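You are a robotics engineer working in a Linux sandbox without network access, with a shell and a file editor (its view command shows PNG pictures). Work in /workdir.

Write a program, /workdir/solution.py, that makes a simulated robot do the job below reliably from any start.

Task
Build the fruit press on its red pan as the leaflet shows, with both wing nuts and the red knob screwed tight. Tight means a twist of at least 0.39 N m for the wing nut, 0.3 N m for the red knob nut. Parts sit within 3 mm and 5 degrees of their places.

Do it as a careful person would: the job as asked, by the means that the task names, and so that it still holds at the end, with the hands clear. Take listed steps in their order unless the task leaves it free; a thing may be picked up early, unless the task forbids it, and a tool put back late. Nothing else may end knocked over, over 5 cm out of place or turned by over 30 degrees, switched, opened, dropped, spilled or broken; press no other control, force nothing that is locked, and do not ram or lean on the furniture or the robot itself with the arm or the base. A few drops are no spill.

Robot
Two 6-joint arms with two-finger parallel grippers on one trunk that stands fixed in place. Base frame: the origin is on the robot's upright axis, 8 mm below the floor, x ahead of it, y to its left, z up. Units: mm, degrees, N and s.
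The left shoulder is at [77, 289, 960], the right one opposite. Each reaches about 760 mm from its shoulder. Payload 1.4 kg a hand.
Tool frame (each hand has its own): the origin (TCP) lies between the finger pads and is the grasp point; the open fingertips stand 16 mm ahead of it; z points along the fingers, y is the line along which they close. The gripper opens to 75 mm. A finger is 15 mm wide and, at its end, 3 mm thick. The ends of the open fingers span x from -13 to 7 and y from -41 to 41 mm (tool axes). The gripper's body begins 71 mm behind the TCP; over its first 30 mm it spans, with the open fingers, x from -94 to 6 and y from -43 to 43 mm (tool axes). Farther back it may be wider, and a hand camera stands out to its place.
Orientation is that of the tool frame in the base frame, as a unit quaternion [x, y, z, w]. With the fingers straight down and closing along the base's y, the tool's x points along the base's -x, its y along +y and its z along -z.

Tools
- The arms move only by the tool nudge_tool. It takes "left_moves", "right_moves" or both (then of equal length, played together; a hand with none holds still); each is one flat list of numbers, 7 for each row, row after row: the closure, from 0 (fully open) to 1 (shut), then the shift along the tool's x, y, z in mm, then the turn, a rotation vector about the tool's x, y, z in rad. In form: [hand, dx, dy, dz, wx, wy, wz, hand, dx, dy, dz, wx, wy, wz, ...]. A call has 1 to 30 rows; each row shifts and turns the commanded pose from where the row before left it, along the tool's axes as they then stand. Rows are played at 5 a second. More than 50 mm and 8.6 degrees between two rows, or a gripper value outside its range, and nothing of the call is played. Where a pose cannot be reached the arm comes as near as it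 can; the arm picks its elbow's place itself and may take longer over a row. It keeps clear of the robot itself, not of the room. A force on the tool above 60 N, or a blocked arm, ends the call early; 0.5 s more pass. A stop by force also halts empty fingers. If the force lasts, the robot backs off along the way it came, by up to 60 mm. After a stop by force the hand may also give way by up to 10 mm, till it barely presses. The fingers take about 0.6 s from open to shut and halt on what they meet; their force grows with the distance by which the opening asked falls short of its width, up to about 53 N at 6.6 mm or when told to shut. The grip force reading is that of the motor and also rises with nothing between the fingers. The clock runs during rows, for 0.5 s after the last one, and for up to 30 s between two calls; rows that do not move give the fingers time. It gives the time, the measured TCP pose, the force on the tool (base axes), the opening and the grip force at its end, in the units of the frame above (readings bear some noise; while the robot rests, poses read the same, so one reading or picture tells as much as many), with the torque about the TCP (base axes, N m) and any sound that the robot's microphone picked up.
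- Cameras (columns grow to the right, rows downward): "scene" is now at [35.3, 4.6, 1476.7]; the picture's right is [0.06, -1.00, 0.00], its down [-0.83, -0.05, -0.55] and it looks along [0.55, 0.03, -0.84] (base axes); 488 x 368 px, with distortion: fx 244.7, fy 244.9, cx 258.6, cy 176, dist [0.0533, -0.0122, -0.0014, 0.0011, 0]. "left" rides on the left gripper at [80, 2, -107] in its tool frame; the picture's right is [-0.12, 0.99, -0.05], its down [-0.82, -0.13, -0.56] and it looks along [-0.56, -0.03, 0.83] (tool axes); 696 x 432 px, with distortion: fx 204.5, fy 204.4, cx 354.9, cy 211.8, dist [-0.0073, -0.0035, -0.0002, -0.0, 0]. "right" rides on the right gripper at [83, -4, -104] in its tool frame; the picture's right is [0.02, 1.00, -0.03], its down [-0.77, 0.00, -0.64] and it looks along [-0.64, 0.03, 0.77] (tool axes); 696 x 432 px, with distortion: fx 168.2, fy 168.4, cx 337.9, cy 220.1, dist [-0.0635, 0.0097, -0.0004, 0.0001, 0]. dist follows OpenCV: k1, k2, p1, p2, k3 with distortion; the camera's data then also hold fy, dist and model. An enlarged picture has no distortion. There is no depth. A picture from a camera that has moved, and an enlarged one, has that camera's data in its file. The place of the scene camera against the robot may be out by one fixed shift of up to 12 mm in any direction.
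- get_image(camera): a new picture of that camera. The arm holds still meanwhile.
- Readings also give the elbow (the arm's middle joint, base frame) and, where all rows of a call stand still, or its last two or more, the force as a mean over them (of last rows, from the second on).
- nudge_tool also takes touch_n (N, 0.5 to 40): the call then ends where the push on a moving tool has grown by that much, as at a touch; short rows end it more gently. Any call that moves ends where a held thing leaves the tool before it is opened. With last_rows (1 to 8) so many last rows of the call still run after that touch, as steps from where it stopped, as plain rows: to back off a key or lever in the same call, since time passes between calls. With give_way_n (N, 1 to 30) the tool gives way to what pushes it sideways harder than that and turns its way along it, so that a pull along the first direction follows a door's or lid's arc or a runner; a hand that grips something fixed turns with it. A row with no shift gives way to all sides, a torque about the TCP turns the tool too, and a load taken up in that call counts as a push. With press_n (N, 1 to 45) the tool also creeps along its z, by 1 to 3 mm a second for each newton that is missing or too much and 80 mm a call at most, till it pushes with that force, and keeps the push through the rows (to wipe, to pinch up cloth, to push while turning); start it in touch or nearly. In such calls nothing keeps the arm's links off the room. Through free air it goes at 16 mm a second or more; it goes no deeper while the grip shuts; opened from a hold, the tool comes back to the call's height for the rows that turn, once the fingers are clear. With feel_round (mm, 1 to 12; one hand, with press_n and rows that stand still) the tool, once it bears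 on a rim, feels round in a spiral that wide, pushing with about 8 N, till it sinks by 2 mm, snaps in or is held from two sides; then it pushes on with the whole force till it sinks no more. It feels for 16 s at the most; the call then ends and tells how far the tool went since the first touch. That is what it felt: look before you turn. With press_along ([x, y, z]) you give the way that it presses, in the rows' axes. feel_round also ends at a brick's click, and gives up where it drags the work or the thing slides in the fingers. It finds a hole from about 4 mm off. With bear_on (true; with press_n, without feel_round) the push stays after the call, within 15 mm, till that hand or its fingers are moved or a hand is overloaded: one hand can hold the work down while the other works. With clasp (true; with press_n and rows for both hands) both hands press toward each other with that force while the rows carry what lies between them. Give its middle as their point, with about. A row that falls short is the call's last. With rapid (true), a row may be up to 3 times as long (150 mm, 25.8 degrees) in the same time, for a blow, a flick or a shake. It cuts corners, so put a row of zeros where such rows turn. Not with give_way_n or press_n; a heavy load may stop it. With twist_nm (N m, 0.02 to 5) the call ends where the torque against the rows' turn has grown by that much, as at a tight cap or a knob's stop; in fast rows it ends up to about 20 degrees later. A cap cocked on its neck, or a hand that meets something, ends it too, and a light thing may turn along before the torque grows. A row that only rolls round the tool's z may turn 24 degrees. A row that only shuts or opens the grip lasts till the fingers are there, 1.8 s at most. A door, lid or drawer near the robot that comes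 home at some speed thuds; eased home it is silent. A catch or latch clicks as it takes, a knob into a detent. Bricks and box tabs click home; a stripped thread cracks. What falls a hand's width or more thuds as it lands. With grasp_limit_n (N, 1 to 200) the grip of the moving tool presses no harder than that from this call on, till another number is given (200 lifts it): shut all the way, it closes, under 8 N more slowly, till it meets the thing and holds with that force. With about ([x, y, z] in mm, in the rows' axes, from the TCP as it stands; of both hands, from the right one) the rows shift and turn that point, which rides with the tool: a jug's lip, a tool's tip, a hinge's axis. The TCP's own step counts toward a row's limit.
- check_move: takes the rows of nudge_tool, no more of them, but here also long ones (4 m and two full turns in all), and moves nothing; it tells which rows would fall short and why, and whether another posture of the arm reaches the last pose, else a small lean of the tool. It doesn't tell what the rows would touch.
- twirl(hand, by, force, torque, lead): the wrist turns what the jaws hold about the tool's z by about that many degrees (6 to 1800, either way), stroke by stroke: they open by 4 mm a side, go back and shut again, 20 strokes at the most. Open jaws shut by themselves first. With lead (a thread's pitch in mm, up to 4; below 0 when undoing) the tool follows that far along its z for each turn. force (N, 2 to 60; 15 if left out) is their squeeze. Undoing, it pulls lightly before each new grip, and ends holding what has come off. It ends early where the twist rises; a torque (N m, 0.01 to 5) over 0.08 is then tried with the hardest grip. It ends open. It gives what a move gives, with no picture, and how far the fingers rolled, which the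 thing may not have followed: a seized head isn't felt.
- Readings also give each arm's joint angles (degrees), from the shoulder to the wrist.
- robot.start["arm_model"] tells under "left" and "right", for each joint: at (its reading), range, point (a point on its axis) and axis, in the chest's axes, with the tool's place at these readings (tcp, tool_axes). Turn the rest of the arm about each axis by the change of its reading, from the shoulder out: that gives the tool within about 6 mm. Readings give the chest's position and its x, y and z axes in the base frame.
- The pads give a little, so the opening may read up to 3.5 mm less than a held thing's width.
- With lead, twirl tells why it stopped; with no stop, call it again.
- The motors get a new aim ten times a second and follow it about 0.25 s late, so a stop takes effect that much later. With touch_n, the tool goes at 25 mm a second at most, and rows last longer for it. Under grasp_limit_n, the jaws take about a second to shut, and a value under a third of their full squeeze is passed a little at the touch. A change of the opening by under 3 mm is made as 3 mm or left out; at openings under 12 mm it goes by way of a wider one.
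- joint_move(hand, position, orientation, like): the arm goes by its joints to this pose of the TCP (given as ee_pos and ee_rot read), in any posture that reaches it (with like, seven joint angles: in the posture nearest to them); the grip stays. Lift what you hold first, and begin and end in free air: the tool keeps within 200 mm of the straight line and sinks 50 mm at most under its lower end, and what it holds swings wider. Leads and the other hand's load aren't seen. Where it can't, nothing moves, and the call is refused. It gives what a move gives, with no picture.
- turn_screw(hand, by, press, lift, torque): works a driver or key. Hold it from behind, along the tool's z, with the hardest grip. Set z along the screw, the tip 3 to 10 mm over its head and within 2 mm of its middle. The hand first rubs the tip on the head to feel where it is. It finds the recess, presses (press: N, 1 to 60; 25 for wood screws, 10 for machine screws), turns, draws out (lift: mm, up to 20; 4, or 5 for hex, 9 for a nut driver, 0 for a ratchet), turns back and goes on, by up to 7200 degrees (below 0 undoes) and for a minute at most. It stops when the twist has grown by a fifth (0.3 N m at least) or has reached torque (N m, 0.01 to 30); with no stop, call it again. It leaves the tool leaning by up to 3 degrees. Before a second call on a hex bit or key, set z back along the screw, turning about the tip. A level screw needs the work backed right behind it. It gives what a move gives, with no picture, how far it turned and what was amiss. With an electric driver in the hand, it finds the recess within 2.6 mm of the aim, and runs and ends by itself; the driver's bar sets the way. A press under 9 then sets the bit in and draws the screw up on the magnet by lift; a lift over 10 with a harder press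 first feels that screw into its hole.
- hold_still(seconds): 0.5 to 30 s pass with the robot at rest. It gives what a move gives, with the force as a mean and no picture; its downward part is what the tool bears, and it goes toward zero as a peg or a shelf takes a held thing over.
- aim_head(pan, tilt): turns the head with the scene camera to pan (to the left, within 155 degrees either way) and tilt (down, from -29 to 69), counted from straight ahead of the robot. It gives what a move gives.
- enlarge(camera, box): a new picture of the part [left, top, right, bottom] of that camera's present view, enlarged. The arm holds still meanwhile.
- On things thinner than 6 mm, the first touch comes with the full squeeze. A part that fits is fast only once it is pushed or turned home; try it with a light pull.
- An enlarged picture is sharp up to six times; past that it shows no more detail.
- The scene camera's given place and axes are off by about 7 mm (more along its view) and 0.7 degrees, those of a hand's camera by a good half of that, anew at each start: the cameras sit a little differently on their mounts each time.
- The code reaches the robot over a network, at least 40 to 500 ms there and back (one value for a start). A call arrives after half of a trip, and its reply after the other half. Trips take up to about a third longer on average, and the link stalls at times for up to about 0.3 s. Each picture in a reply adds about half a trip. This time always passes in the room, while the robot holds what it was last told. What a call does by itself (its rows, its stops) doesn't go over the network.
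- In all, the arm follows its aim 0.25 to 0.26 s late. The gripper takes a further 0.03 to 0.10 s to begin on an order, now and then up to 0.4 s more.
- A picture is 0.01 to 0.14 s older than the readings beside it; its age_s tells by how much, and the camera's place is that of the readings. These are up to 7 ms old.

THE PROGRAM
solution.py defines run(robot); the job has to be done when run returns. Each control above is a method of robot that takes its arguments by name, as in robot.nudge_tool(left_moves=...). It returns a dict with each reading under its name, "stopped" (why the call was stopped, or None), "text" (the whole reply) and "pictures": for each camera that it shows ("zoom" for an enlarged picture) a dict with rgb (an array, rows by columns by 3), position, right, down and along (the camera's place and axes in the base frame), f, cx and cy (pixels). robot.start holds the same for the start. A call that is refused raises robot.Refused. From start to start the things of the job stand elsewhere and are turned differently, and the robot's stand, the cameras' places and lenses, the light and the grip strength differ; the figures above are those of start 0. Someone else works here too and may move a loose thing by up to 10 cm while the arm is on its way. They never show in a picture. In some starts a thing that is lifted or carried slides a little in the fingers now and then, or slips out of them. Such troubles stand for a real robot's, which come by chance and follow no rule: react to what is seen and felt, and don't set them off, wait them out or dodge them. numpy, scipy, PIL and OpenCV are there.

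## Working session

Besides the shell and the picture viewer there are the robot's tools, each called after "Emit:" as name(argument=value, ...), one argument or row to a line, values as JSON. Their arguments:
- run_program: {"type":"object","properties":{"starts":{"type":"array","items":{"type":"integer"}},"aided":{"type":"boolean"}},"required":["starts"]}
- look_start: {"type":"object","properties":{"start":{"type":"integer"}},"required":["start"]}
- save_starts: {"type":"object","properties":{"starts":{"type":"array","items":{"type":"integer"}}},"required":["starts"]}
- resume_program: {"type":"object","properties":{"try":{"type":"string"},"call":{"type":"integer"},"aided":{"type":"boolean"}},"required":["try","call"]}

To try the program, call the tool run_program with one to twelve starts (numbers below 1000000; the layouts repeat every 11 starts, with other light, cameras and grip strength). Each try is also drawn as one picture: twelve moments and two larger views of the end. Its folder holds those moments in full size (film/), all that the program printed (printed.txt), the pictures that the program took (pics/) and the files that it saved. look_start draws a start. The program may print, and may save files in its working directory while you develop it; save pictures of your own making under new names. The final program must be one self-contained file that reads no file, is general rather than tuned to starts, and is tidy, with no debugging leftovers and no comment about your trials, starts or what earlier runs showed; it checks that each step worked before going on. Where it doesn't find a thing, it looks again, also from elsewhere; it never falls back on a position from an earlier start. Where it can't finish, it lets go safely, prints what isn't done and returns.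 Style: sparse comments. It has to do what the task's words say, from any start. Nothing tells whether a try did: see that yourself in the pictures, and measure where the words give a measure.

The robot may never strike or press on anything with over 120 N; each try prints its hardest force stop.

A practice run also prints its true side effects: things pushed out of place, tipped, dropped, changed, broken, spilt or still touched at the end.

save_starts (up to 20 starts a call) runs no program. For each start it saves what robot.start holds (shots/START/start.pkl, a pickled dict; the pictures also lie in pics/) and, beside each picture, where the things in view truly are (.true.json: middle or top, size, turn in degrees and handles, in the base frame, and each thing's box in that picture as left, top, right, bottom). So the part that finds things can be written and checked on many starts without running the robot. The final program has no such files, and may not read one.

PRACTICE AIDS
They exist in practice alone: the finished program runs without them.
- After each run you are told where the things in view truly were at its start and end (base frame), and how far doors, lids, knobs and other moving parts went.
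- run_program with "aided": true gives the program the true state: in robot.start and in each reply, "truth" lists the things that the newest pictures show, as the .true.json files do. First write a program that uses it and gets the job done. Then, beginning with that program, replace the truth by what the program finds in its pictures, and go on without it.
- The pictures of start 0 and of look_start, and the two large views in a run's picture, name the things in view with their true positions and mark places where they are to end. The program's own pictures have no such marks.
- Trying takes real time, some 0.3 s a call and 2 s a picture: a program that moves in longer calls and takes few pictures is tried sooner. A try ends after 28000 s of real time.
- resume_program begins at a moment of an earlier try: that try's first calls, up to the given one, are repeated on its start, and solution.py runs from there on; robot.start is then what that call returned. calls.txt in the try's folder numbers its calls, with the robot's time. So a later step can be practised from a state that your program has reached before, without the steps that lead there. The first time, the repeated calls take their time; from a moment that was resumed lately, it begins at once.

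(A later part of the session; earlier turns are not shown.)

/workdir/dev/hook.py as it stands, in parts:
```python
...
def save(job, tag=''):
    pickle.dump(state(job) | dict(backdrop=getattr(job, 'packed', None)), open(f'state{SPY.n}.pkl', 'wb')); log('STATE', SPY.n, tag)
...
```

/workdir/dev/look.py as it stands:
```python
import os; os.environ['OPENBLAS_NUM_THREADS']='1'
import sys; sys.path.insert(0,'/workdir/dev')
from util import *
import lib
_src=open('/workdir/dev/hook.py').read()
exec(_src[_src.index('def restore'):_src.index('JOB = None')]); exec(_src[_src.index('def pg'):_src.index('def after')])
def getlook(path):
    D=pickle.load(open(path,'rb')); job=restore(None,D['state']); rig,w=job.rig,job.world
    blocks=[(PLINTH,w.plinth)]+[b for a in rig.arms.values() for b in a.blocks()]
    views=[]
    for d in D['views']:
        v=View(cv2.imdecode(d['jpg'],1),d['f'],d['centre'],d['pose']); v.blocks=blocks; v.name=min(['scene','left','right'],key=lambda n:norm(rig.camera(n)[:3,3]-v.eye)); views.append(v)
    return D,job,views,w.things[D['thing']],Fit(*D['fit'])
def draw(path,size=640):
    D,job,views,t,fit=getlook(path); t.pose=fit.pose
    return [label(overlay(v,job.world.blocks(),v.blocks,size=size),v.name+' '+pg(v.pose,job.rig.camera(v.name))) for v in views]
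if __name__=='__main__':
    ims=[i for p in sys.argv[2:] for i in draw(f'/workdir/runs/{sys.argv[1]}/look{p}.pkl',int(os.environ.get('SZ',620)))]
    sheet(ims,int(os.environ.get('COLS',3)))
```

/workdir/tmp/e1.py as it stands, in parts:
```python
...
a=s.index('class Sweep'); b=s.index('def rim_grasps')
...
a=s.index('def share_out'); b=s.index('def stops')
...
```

```bash
cd /workdir && ls && cmp solution.py tmp/sol_060.py && wc solution.py
```

```text
build.py
dev
log.txt
mont.py
pics
runs
shots
solution.py
src
src_bak1
src_bak2
src_bak3
src_bak4
src_bak5
start0
tmp
  2683  15847 131955 solution.py
```

Emit:
run_program(
  starts=[77,79,80,83,84,89,94],
  aided=false,
)

```text
start 77: the program ran to its end; ended at 2723 s after 1169 calls; force stops 0; side effects: none; picture: runs/060_start77/film.png
truly, at the start (base frame, mm): press pan middle [570.0, 83.0, 839.0], turned -96.0 degrees; foot ring middle [574.0, 381.0, 762.0], turned -129.0 degrees; oak stave middle [499.0, -147.0, 800.0], turned -137.0 degrees; oak stave middle [573.0, -178.0, 800.0], turned -81.0 degrees; oak stave middle [472.0, -121.0, 800.0], turned 86.0 degrees; oak stave middle [688.0, -291.0, 795.0], turned 127.0 degrees; oak stave middle [663.0, -112.0, 795.0], turned 3.0 degrees; oak stave middle [727.0, -131.0, 795.0], turned -101.0 degrees; oak stave middle [772.0, -175.0, 795.0], turned 62.0 degrees; oak stave middle [678.0, -192.0, 795.0], turned 173.0 degrees; long sleeve middle [522.0, -255.0, 783.0], turned 155.0 degrees; short sleeve middle [468.0, -259.0, 774.0], turned -105.0 degrees; long sleeve middle [487.0, -203.0, 783.0], turned -140.0 degrees; short sleeve middle [477.0, -321.0, 774.0], turned -8.0 degrees; top hoop middle [414.0, 365.0, 762.0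], turned -92.0 degrees; press plate middle [408.0, -158.0, 815.0], turned 114.0 degrees
truly, at the end (base frame, mm): press pan middle [568.0, 82.0, 839.0], turned -98.0 degrees; foot ring middle [577.0, 81.0, 773.0], turned -97.0 degrees; oak stave middle [608.0, 39.0, 815.0], turned -142.0 degrees; oak stave middle [536.0, 49.0, 815.0], turned -52.0 degrees; oak stave middle [628.0, 74.0, 815.0], turned 83.0 degrees; oak stave middle [619.0, 113.0, 815.0], turned 127.0 degrees; oak stave middle [570.0, 30.0, 815.0], turned -7.0 degrees; oak stave middle [525.0, 88.0, 815.0], turned -98.0 degrees; oak stave middle [545.0, 122.0, 815.0], turned 38.0 degrees; oak stave middle [584.0, 133.0, 815.0], turned 172.0 degrees; long sleeve middle [588.0, 169.0, 806.0], turned -1.0 degrees; short sleeve middle [589.0, 169.0, 874.0], turned -124.0 degrees; long sleeve middle [565.0, -7.0, 806.0], turned -69.0 degrees; short sleeve middle [565.0, -7.0, 874.0], turned 9.0 degrees; top hoop middle [577.0, 81.0, 845.0], turned -97.0 degrees; press plate middle [576.0, 81.0, 827.0], turned 165.0 degrees
The nut is tight at 0.67 N m.
The nut is tight at 0.64 N m.
The knob is tight at 0.51 N m.

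start 79: the program ran to its end; ended at 1935 s after 988 calls; force stops 0; side effects: none; picture: runs/060_start79/film.png
truly, at the start (base frame, mm): press pan middle [496.0, -108.0, 824.0], turned -77.0 degrees; foot ring middle [344.0, 139.0, 746.0], turned 85.0 degrees; oak stave middle [543.0, -373.0, 784.0], turned -70.0 degrees; oak stave middle [422.0, -390.0, 784.0], turned 102.0 degrees; oak stave middle [478.0, -370.0, 784.0], turned 29.0 degrees; oak stave middle [500.0, -514.0, 784.0], turned 85.0 degrees; oak stave middle [655.0, -417.0, 779.0], turned 28.0 degrees; oak stave middle [639.0, -356.0, 779.0], turned 123.0 degrees; oak stave middle [644.0, -535.0, 779.0], turned 29.0 degrees; oak stave middle [674.0, -484.0, 779.0], turned 143.0 degrees; long sleeve middle [442.0, -355.0, 768.0], turned -18.0 degrees; short sleeve middle [492.0, -421.0, 758.0], turned 5.0 degrees; long sleeve middle [431.0, -312.0, 768.0], turned 76.0 degrees; short sleeve middle [458.0, -520.0, 758.0], turned 92.0 degrees; top hoop middle [517.0, 145.0, 746.0], turned 74.0 degrees; press plate middle [365.0, -344.0, 800.0], turned -75.0 degrees
truly, at the end (base frame, mm): press pan middle [494.0, -107.0, 824.0], turned -78.0 degrees; foot ring middle [503.0, -105.0, 758.0], turned 102.0 degrees; oak stave middle [475.0, -150.0, 800.0], turned -33.0 degrees; oak stave middle [532.0, -61.0, 800.0], turned 147.0 degrees; oak stave middle [548.0, -135.0, 800.0], turned 57.0 degrees; oak stave middle [555.0, -94.0, 800.0], turned 102.0 degrees; oak stave middle [493.0, -53.0, 800.0], turned 12.0 degrees; oak stave middle [451.0, -116.0, 800.0], turned -78.0 degrees; oak stave middle [514.0, -157.0, 800.0], turned 12.0 degrees; oak stave middle [458.0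, -76.0, 800.0], turned -123.0 degrees; long sleeve middle [521.0, -193.0, 791.0], turned -30.0 degrees; short sleeve middle [484.0, -17.0, 860.0], turned 77.0 degrees; long sleeve middle [484.0, -17.0, 791.0], turned 174.0 degrees; short sleeve middle [522.0, -193.0, 860.0], turned 89.0 degrees; top hoop middle [503.0, -105.0, 830.0], turned 102.0 degrees; press plate middle [503.0, -106.0, 812.0], turned -47.0 degrees
The nut is tight at 0.70 N m.
The nut is tight at 0.69 N m.
The knob is tight at 0.49 N m.

start 80: the program ran to its end; ended at 3204 s after 1394 calls; force stops 0; side effects: none; picture: runs/060_start80/film.png
truly, at the start (base frame, mm): press pan middle [559.0, 142.0, 829.0], turned -69.0 degrees; foot ring middle [379.0, 401.0, 747.0], turned -42.0 degrees; oak stave middle [534.0, -119.0, 787.0], turned 96.0 degrees; oak stave middle [540.0, -178.0, 787.0], turned 96.0 degrees; oak stave middle [573.0, -228.0, 787.0], turned 97.0 degrees; oak stave middle [583.0, -322.0, 787.0], turned 139.0 degrees; oak stave middle [779.0, -256.0, 782.0], turned 6.0 degrees; oak stave middle [685.0, -169.0, 782.0], turned -108.0 degrees; oak stave middle [711.0, -230.0, 782.0], turned 133.0 degrees; oak stave middle [678.0, -96.0, 782.0], turned 93.0 degrees; long sleeve middle [456.0, -234.0, 770.0], turned 76.0 degrees; short sleeve middle [453.0, -127.0, 760.0], turned -156.0 degrees; long sleeve middle [460.0, -195.0, 770.0], turned 178.0 degrees; short sleeve middle [507.0, -290.0, 760.0], turned -54.0 degrees; top hoop middle [540.0, 424.0, 747.0], turned 136.0 degrees; press plate middle [375.0, -158.0, 804.0], turned -167.0 degrees
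truly, at the end (base frame, mm): press pan middle [558.0, 138.0, 829.0], turned -70.0 degrees; foot ring middle [566.0, 141.0, 759.0], turned -70.0 degrees; oak stave middle [617.0, 118.0, 804.0], turned 65.0 degrees; oak stave middle [619.0, 160.0, 804.0], turned 110.0 degrees; oak stave middle [590.0, 193.0, 804.0], turned 155.0 degrees; oak stave middle [516.0, 165.0, 804.0], turned -115.0 degrees; oak stave middle [585.0, 89.0, 804.0], turned 20.0 degrees; oak stave middle [548.0, 195.0, 804.0], turned -160.0 degrees; oak stave middle [514.0, 123.0, 804.0], turned 111.0 degrees; oak stave middle [543.0, 91.0, 804.0], turned 156.0 degrees; long sleeve middle [534.0, 231.0, 795.0], turned 125.0 degrees; short sleeve middle [599.0, 51.0, 868.0], turned 163.0 degrees; long sleeve middle [599.0, 51.0, 795.0], turned -139.0 degrees; short sleeve middle [535.0, 230.0, 868.0], turned 105.0 degrees; top hoop middle [567.0, 141.0, 836.0], turned 110.0 degrees; press plate middle [567.0, 142.0, 817.0], turned -117.0 degrees
The nut is tight at 0.80 N m.
The nut is tight at 0.63 N m.
The knob is tight at 0.49 N m.

start 83: the program ran to its end; ended at 2123 s after 1082 calls; force stops 0; side effects: none; picture: runs/060_start83/film.png
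truly, at the start (base frame, mm): press pan middle [425.0, -86.0, 840.0], turned -73.0 degrees; foot ring middle [263.0, 181.0, 758.0], turned 102.0 degrees; oak stave middle [455.0, -322.0, 799.0], turned 100.0 degrees; oak stave middle [443.0, -365.0, 799.0], turned 108.0 degrees; oak stave middle [423.0, -481.0, 799.0], turned -101.0 degrees; oak stave middle [486.0, -497.0, 799.0], turned 100.0 degrees; oak stave middle [587.0, -330.0, 794.0], turned -129.0 degrees; oak stave middle [639.0, -475.0, 794.0], turned 77.0 degrees; oak stave middle [687.0, -505.0, 794.0], turned -2.0 degrees; oak stave middle [592.0, -382.0, 794.0], turned -15.0 degrees; long sleeve middle [389.0, -352.0, 782.0], turned -137.0 degrees; short sleeve middle [350.0, -280.0, 767.0], turned -17.0 degrees; long sleeve middle [414.0, -377.0, 782.0], turned -14.0 degrees; short sleeve middle [415.0, -529.0, 772.0], turned 76.0 degrees; top hoop middle [413.0, 221.0, 758.0], turned -93.0 degrees; press plate middle [313.0, -362.0, 815.0], turned -52.0 degrees
truly, at the end (base frame, mm): press pan middle [425.0, -86.0, 840.0], turned -74.0 degrees; foot ring middle [434.0, -83.0, 771.0], turned -74.0 degrees; oak stave middle [450.0, -136.0, 816.0], turned -164.0 degrees; oak stave middle [483.0, -109.0, 816.0], turned -119.0 degrees; oak stave middle [419.0, -30.0, 816.0], turned -164.0 degrees; oak stave middle [461.0, -35.0, 816.0], turned 151.0 degrees; oak stave middle [488.0, -68.0, 816.0], turned -74.0 degrees; oak stave middle [385.0, -56.0, 816.0], turned -118.0 degrees; oak stave middle [381.0, -98.0, 816.0], turned 106.0 degrees; oak stave middle [407.0, -131.0, 816.0], turned -29.0 degrees; long sleeve middle [408.0, 8.0, 806.0], turned -69.0 degrees; short sleeve middle [460.0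, -173.0, 878.0], turned -2.0 degrees; long sleeve middle [460.0, -173.0, 806.0], turned -10.0 degrees; short sleeve middle [408.0, 8.0, 878.0], turned 102.0 degrees; top hoop middle [434.0, -84.0, 847.0], turned -74.0 degrees; press plate middle [433.0, -84.0, 828.0], turned -33.0 degrees
The nut is tight at 0.66 N m.
The nut is tight at 0.67 N m.
The knob is tight at 0.57 N m.

start 84: the program ran to its end; ended at 2312 s after 1174 calls; force stops 0; side effects: none; picture: runs/060_start84/film.png
truly, at the start (base frame, mm): press pan middle [550.0, 119.0, 835.0], turned -76.0 degrees; foot ring middle [373.0, 418.0, 757.0], turned -84.0 degrees; oak stave middle [556.0, -102.0, 795.0], turned -99.0 degrees; oak stave middle [491.0, -241.0, 795.0], turned -30.0 degrees; oak stave middle [570.0, -233.0, 795.0], turned 84.0 degrees; oak stave middle [565.0, -290.0, 795.0], turned 85.0 degrees; oak stave middle [741.0, -123.0, 791.0], turned -58.0 degrees; oak stave middle [686.0, -314.0, 791.0], turned 76.0 degrees; oak stave middle [760.0, -290.0, 791.0], turned 81.0 degrees; oak stave middle [595.0, -327.0, 795.0], turned 4.0 degrees; long sleeve middle [553.0, -189.0, 779.0], turned 164.0 degrees; short sleeve middle [521.0, -115.0, 769.0], turned -68.0 degrees; long sleeve middle [514.0, -149.0, 779.0], turned 12.0 degrees; short sleeve middle [491.0, -298.0, 769.0], turned -76.0 degrees; top hoop middle [526.0, 436.0, 757.0], turned 135.0 degrees; press plate middle [449.0, -119.0, 811.0], turned 30.0 degrees
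truly, at the end (base frame, mm): press pan middle [550.0, 119.0, 835.0], turned -76.0 degrees; foot ring middle [559.0, 121.0, 769.0], turned -76.0 degrees; oak stave middle [604.0, 94.0, 811.0], turned -122.0 degrees; oak stave middle [611.0, 134.0, 811.0], turned -76.0 degrees; oak stave middle [572.0, 70.0, 811.0], turned 13.0 degrees; oak stave middle [587.0, 166.0, 811.0], turned 148.0 degrees; oak stave middle [514.0, 149.0, 811.0], turned 58.0 degrees; oak stave middle [532.0, 76.0, 811.0], turned 148.0 degrees; oak stave middle [508.0, 109.0, 811.0], turned 103.0 degrees; oak stave middle [547.0, 173.0, 811.0], turned 13.0 degrees; long sleeve middle [538.0, 209.0, 802.0], turned 159.0 degrees; short sleeve middle [538.0, 208.0, 871.0], turned -63.0 degrees; long sleeve middle [580.0, 33.0, 802.0], turned 6.0 degrees; short sleeve middle [580.0, 34.0, 871.0], turned -46.0 degrees; top hoop middle [559.0, 121.0, 842.0], turned 104.0 degrees; press plate middle [560.0, 122.0, 823.0], turned 57.0 degrees
The nut is tight at 0.77 N m.
The nut is tight at 0.70 N m.
The knob is tight at 0.50 N m.

start 89: the program ran to its end; ended at 2160 s after 1047 calls; force stops 0; side effects: none; picture: runs/060_start89/film.png
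truly, at the start (base frame, mm): press pan middle [388.0, -153.0, 843.0], turned -96.0 degrees; foot ring middle [273.0, 156.0, 763.0], turned 109.0 degrees; oak stave middle [315.0, -414.0, 802.0], turned 111.0 degrees; oak stave middle [347.0, -454.0, 802.0], turned 88.0 degrees; oak stave middle [375.0, -408.0, 802.0], turned -84.0 degrees; oak stave middle [473.0, -420.0, 797.0], turned 176.0 degrees; oak stave middle [505.0, -385.0, 797.0], turned -22.0 degrees; oak stave middle [489.0, -494.0, 797.0], turned -38.0 degrees; oak stave middle [561.0, -546.0, 797.0], turned 179.0 degrees; oak stave middle [399.0, -573.0, 802.0], turned 88.0 degrees; long sleeve middle [268.0, -537.0, 785.0], turned -71.0 degrees; short sleeve middle [273.0, -384.0, 776.0], turned 15.0 degrees; long sleeve middle [270.0, -469.0, 785.0], turned -151.0 degrees; short sleeve middle [283.0, -568.0, 776.0], turned -139.0 degrees; top hoop middle [433.0, 137.0, 763.0], turned -67.0 degrees; press plate middle [207.0, -412.0, 818.0], turned 163.0 degrees
truly, at the end (base frame, mm): press pan middle [386.0, -153.0, 843.0], turned -96.0 degrees; foot ring middle [396.0, -154.0, 775.0], turned 84.0 degrees; oak stave middle [450.0, -160.0, 819.0], turned -96.0 degrees; oak stave middle [429.0, -196.0, 819.0], turned -141.0 degrees; oak stave middle [353.0, -188.0, 819.0], turned 129.0 degrees; oak stave middle [438.0, -120.0, 819.0], turned 129.0 degrees; oak stave middle [402.0, -99.0, 819.0], turned -6.0 degrees; oak stave middle [342.0, -148.0, 819.0], turned 84.0 degrees; oak stave middle [362.0, -111.0, 819.0], turned -141.0 degrees; oak stave middle [390.0, -208.0, 819.0], turned 173.0 degrees; long sleeve middle [386.0, -245.0, 809.0], turned 120.0 degrees; short sleeve middle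 [385.0, -245.0, 880.0], turned 19.0 degrees; long sleeve middle [405.0, -63.0, 809.0], turned -5.0 degrees; short sleeve middle [406.0, -63.0, 880.0], turned -138.0 degrees; top hoop middle [395.0, -155.0, 850.0], turned -96.0 degrees; press plate middle [395.0, -153.0, 831.0], turned 172.0 degrees
The nut is tight at 0.63 N m.
The nut is tight at 0.70 N m.
The knob is tight at 0.51 N m.

start 94: the program ran to its end; ended at 2216 s after 1028 calls; force stops 0; side effects: none; picture: runs/060_start94/film.png
truly, at the start (base frame, mm): press pan middle [425.0, -86.0, 840.0], turned -73.0 degrees; foot ring middle [263.0, 181.0, 758.0], turned 102.0 degrees; oak stave middle [455.0, -322.0, 799.0], turned 100.0 degrees; oak stave middle [443.0, -365.0, 799.0], turned 108.0 degrees; oak stave middle [423.0, -481.0, 799.0], turned -101.0 degrees; oak stave middle [486.0, -497.0, 799.0], turned 100.0 degrees; oak stave middle [587.0, -330.0, 794.0], turned -129.0 degrees; oak stave middle [639.0, -475.0, 794.0], turned 77.0 degrees; oak stave middle [687.0, -505.0, 794.0], turned -2.0 degrees; oak stave middle [592.0, -382.0, 794.0], turned -15.0 degrees; long sleeve middle [389.0, -352.0, 782.0], turned -137.0 degrees; short sleeve middle [350.0, -280.0, 767.0], turned -17.0 degrees; long sleeve middle [414.0, -377.0, 782.0], turned -14.0 degrees; short sleeve middle [415.0, -529.0, 772.0], turned 76.0 degrees; top hoop middle [413.0, 221.0, 758.0], turned -93.0 degrees; press plate middle [313.0, -362.0, 815.0], turned -52.0 degrees
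truly, at the end (base frame, mm): press pan middle [425.0, -86.0, 840.0], turned -74.0 degrees; foot ring middle [434.0, -83.0, 771.0], turned 106.0 degrees; oak stave middle [451.0, -137.0, 816.0], turned -164.0 degrees; oak stave middle [461.0, -34.0, 816.0], turned 152.0 degrees; oak stave middle [419.0, -31.0, 816.0], turned -164.0 degrees; oak stave middle [386.0, -57.0, 816.0], turned -119.0 degrees; oak stave middle [488.0, -68.0, 816.0], turned -73.0 degrees; oak stave middle [408.0, -132.0, 816.0], turned 152.0 degrees; oak stave middle [382.0, -99.0, 816.0], turned 106.0 degrees; oak stave middle [484.0, -110.0, 816.0], turned 61.0 degrees; long sleeve middle [406.0, 7.0, 806.0], turned -25.0 degrees; short sleeve middle [408.0, 7.0, 878.0], turned 36.0 degrees; long sleeve middle [460.0, -174.0, 806.0], turned -1.0 degrees; short sleeve middle [461.0, -173.0, 878.0], turned 137.0 degrees; top hoop middle [434.0, -83.0, 847.0], turned -74.0 degrees; press plate middle [434.0, -84.0, 828.0], turned -14.0 degrees
The nut is tight at 0.70 N m.
The nut is tight at 0.65 N m.
The knob is tight at 0.50 N m.
```

```bash
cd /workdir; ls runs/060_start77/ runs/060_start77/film
```

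```text
runs/060_start77/:
calls.txt
film
film.png
pics
printed.txt
solution.py

runs/060_start77/film:
00_0s.png
01_61s.png
02_155s.png
03_244s.png
04_383s.png
05_597s.png
06_976s.png
07_1202s.png
08_1488s.png
09_1840s.png
10_2264s.png
11_2723s.png
```

View /workdir/runs/060_start77/film.png

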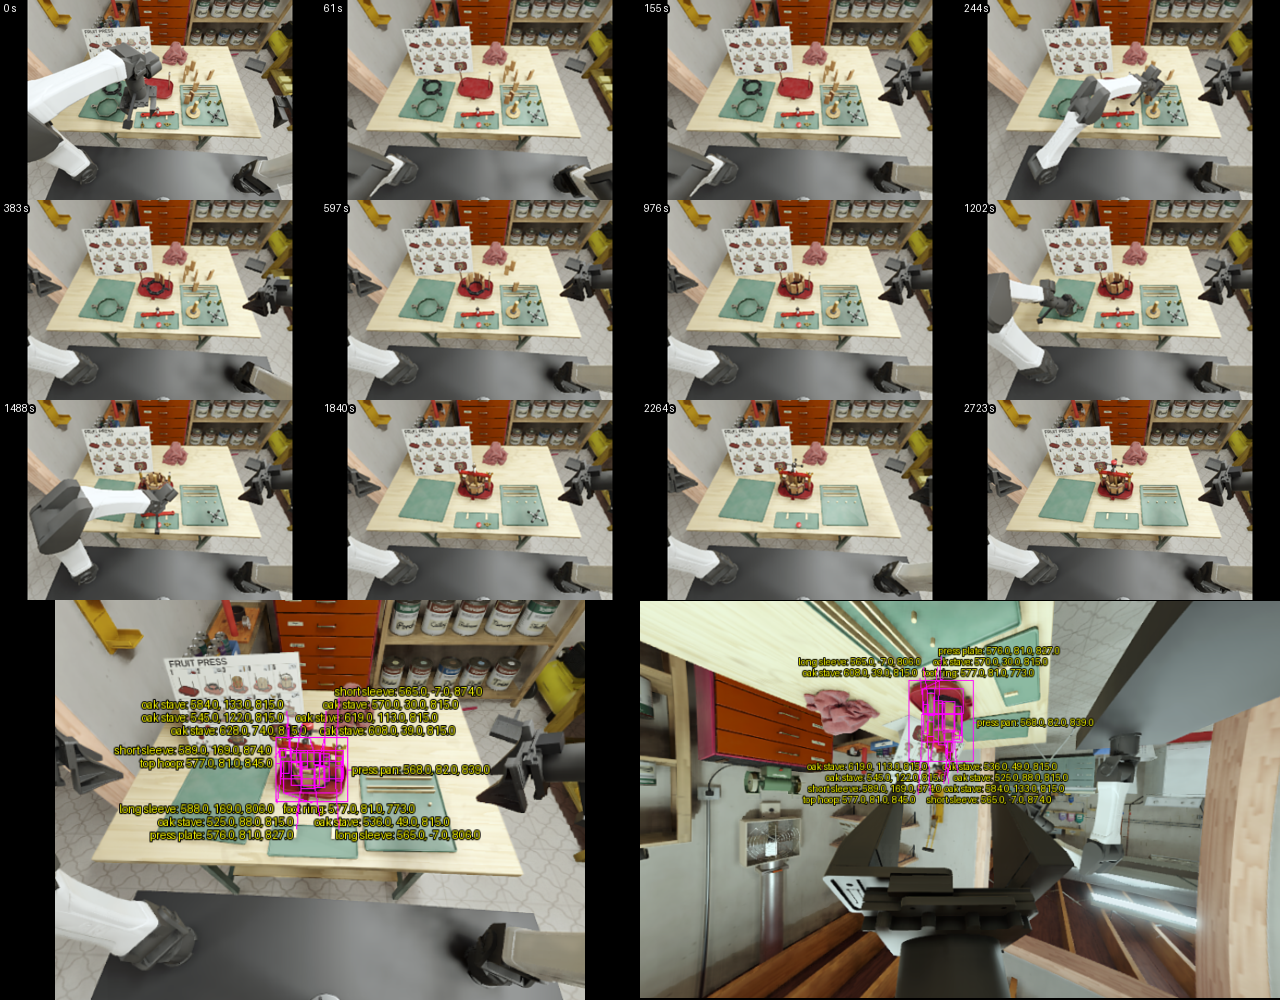

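```bash
cd /workdir && for s in 77 79 80 83 84 89 94; do echo $s; ls runs/060_start$s/pics | grep png | sort -n | tail -4 | tr '\n' ' '; echo; tail -4 runs/060_start$s/calls.txt | cut -c1-160; done; cat dev/audit.py | head -40
```

```text
77
1228_zoom.png 1235_zoom.png 1236_zoom.png 1237_zoom.png 
1166 2721.0 s nudge_tool
1167 2721.3 s enlarge
1168 2722.0 s enlarge
1169 2722.6 s enlarge
79
1041_zoom.png 1048_zoom.png 1049_zoom.png 1050_zoom.png 
985 1934.1 s nudge_tool
986 1934.2 s enlarge
987 1934.4 s enlarge
988 1934.6 s enlarge
80
1456_zoom.png 1463_zoom.png 1464_zoom.png 1465_zoom.png 
1391 3203.6 s nudge_tool
1392 3203.8 s enlarge
1393 3204.0 s enlarge
1394 3204.3 s enlarge
83
1137_zoom.png 1144_zoom.png 1145_zoom.png 1146_zoom.png 
1079 2122.6 s nudge_tool
1080 2122.7 s enlarge
1081 2122.9 s enlarge
1082 2123.1 s enlarge
84
1231_zoom.png 1238_zoom.png 1239_zoom.png 1240_zoom.png 
1171 2311.5 s nudge_tool
1172 2311.6 s enlarge
1173 2311.8 s enlarge
1174 2311.9 s enlarge
89
1101_zoom.png 1109_zoom.png 1110_zoom.png 1111_zoom.png 
1044 2159.6 s nudge_tool
1045 2159.7 s enlarge
1046 2159.9 s enlarge
1047 2160.1 s enlarge
94
1083_zoom.png 1091_zoom.png 1092_zoom.png 1093_zoom.png 
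1025 2214.5 s nudge_tool
1026 2214.7 s enlarge
1027 2215.1 s enlarge
1028 2215.5 s enlarge
import glob,sys; sys.path.insert(0,'/workdir/dev')
from look import *
for run in sys.argv[1:]:
    D,job,views,t,fit=getlook(glob.glob(f'/workdir/runs/{run}/look*_end.pkl')[0]); w=job.world
    job.eyes.anchor(views)
    h=w.of('handle')[0]; place=w.pan.pose@h.seat.place
    fits=[refine(h.shape,place@upright([0,0,-1],np.radians(a)),views,[1,1,1,.02,.02,.1],w.blocks(h)) for a in range(-44,45,4)]
    f=max(fits,key=merit)
    print(run,'handle',f'{f.quality:.2f}',pg(inv(place)@f.pose,np.eye(4)))
```

```bash
cd /workdir && cat > tmp/ends.py <<'E'
import sys,glob,os
from PIL import Image,ImageDraw
runs=sys.argv[1:]
S=400
W=Image.new('RGB',(S*4,S*((len(runs)*2+3)//4)))
k=0
for r in runs:
    fs=sorted(glob.glob(f'runs/{r}/pics/*_zoom.png'),key=lambda f:int(os.path.basename(f).split('_')[0]))[-3:]
    for f in fs[-2:]:
        im=Image.open(f).convert('RGB'); im.thumbnail((S,S))
        ImageDraw.Draw(im).text((4,4),r+' '+os.path.basename(f),fill=(255,255,0))
        W.paste(im,((k%4)*S,(k//4)*S)); k+=1
W.save('tmp/a.png')
E
python3 tmp/ends.py 060_start77 060_start79 060_start80 060_start83 060_start84 060_start89 060_start94
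```

```text
(no output)
```

View /workdir/tmp/a.png

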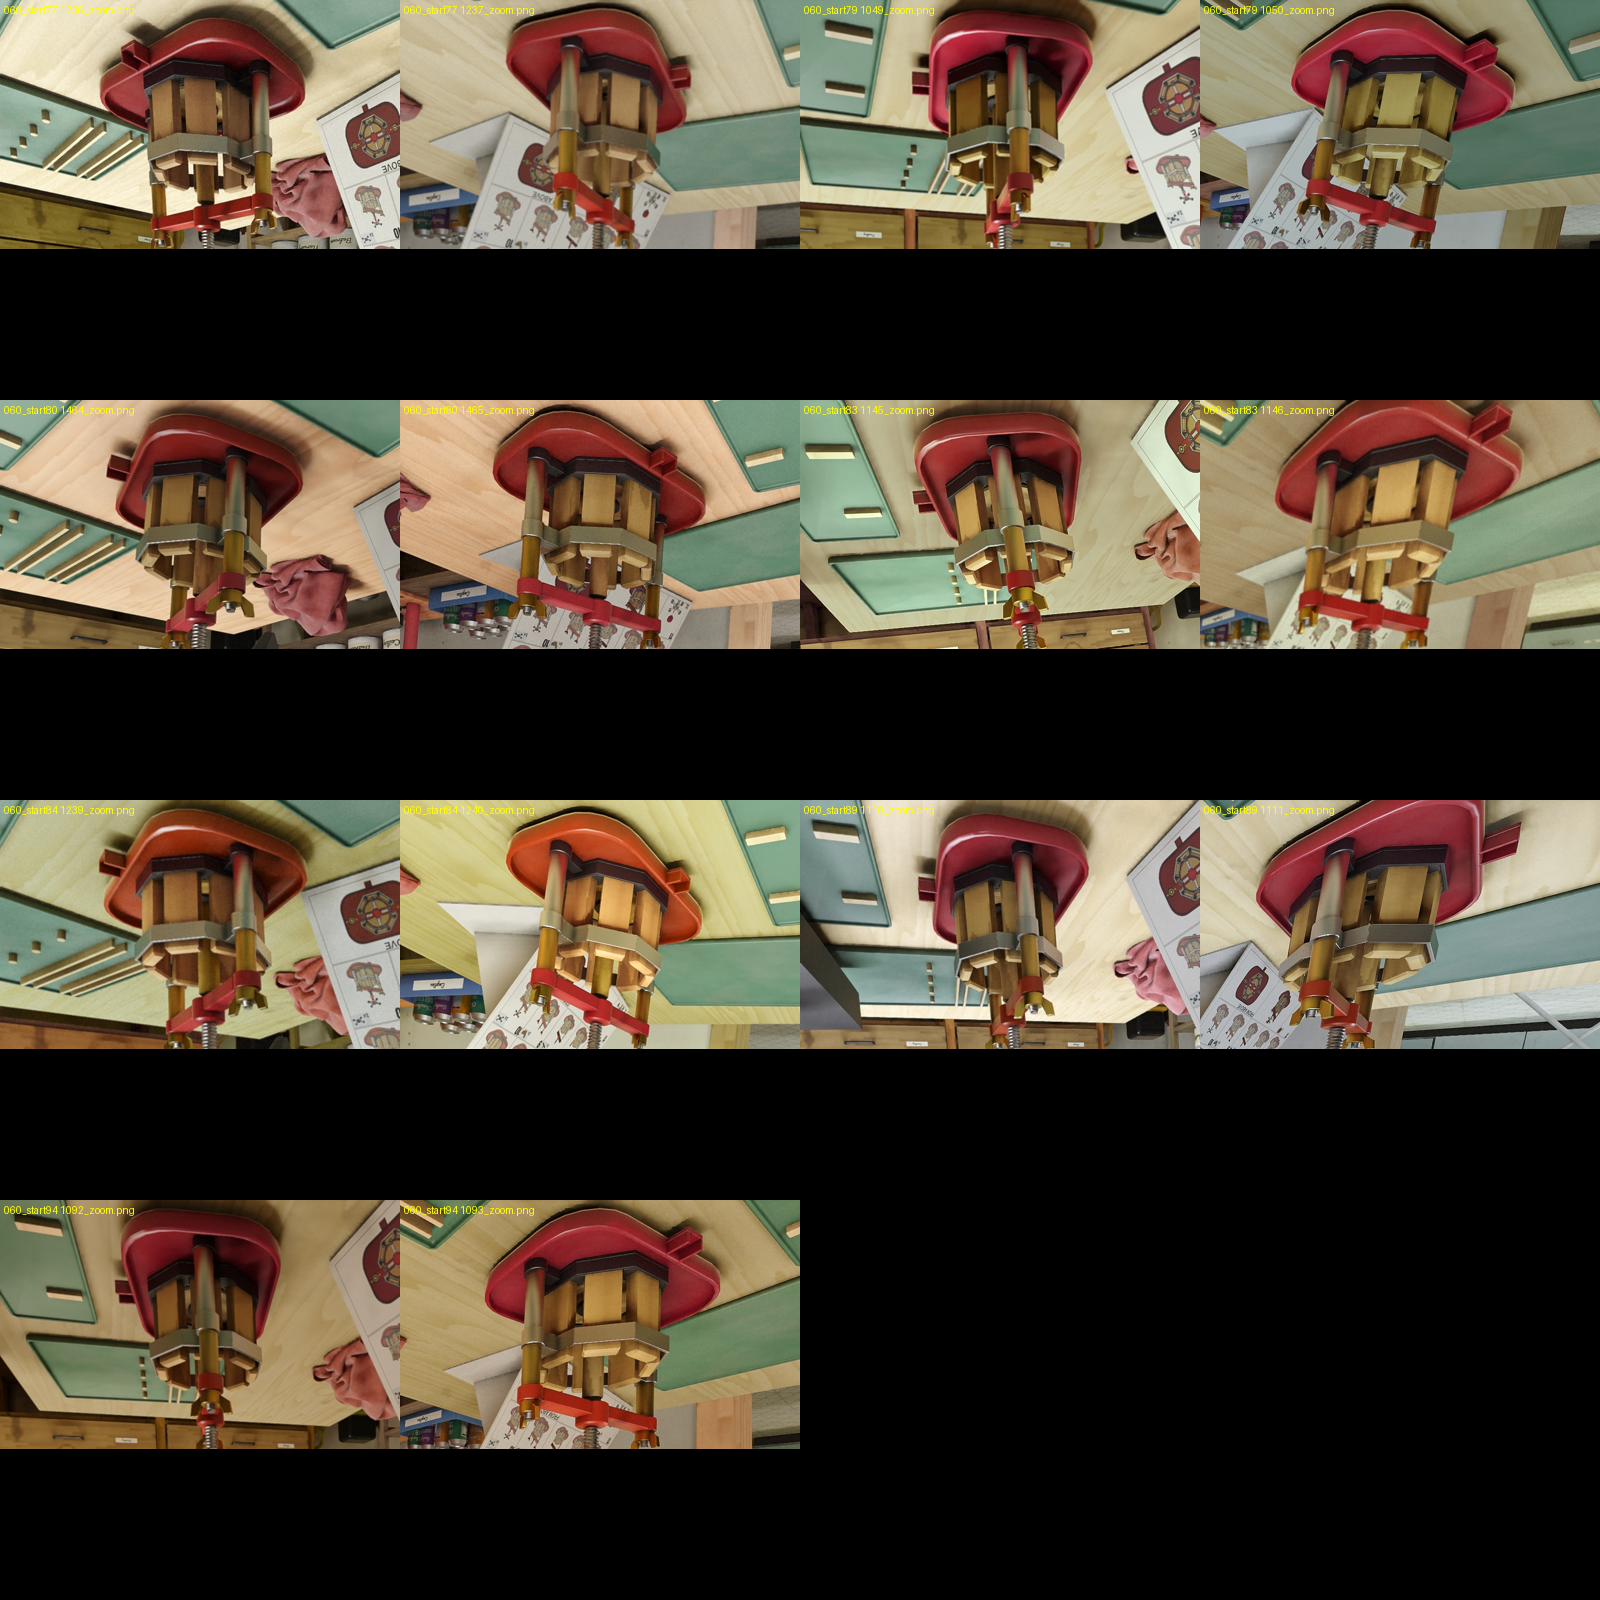

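```bash
cd /workdir && cat > tmp/ends.py <<'E'
import sys,glob,os
from PIL import Image,ImageDraw
sel=[int(x) for x in sys.argv[1].split(',')]
runs=sys.argv[2:]
S=400;H=250
W=Image.new('RGB',(S*4,H*((len(runs)*len(sel)+3)//4)))
k=0
for r in runs:
    fs=sorted(glob.glob(f'runs/{r}/pics/*_zoom.png'),key=lambda f:int(os.path.basename(f).split('_')[0]))
    for i in sel:
        f=fs[i]
        im=Image.open(f).convert('RGB').rotate(180); im.thumbnail((S,H))
        ImageDraw.Draw(im).text((4,4),r+' '+os.path.basename(f),fill=(0,0,255))
        W.paste(im,((k%4)*S,(k//4)*H)); k+=1
W.save('tmp/a.png')
E
python3 tmp/ends.py -5,-4 060_start77 060_start79 060_start80 060_start83 060_start84 060_start89 060_start94
```

```text
(no output)
```

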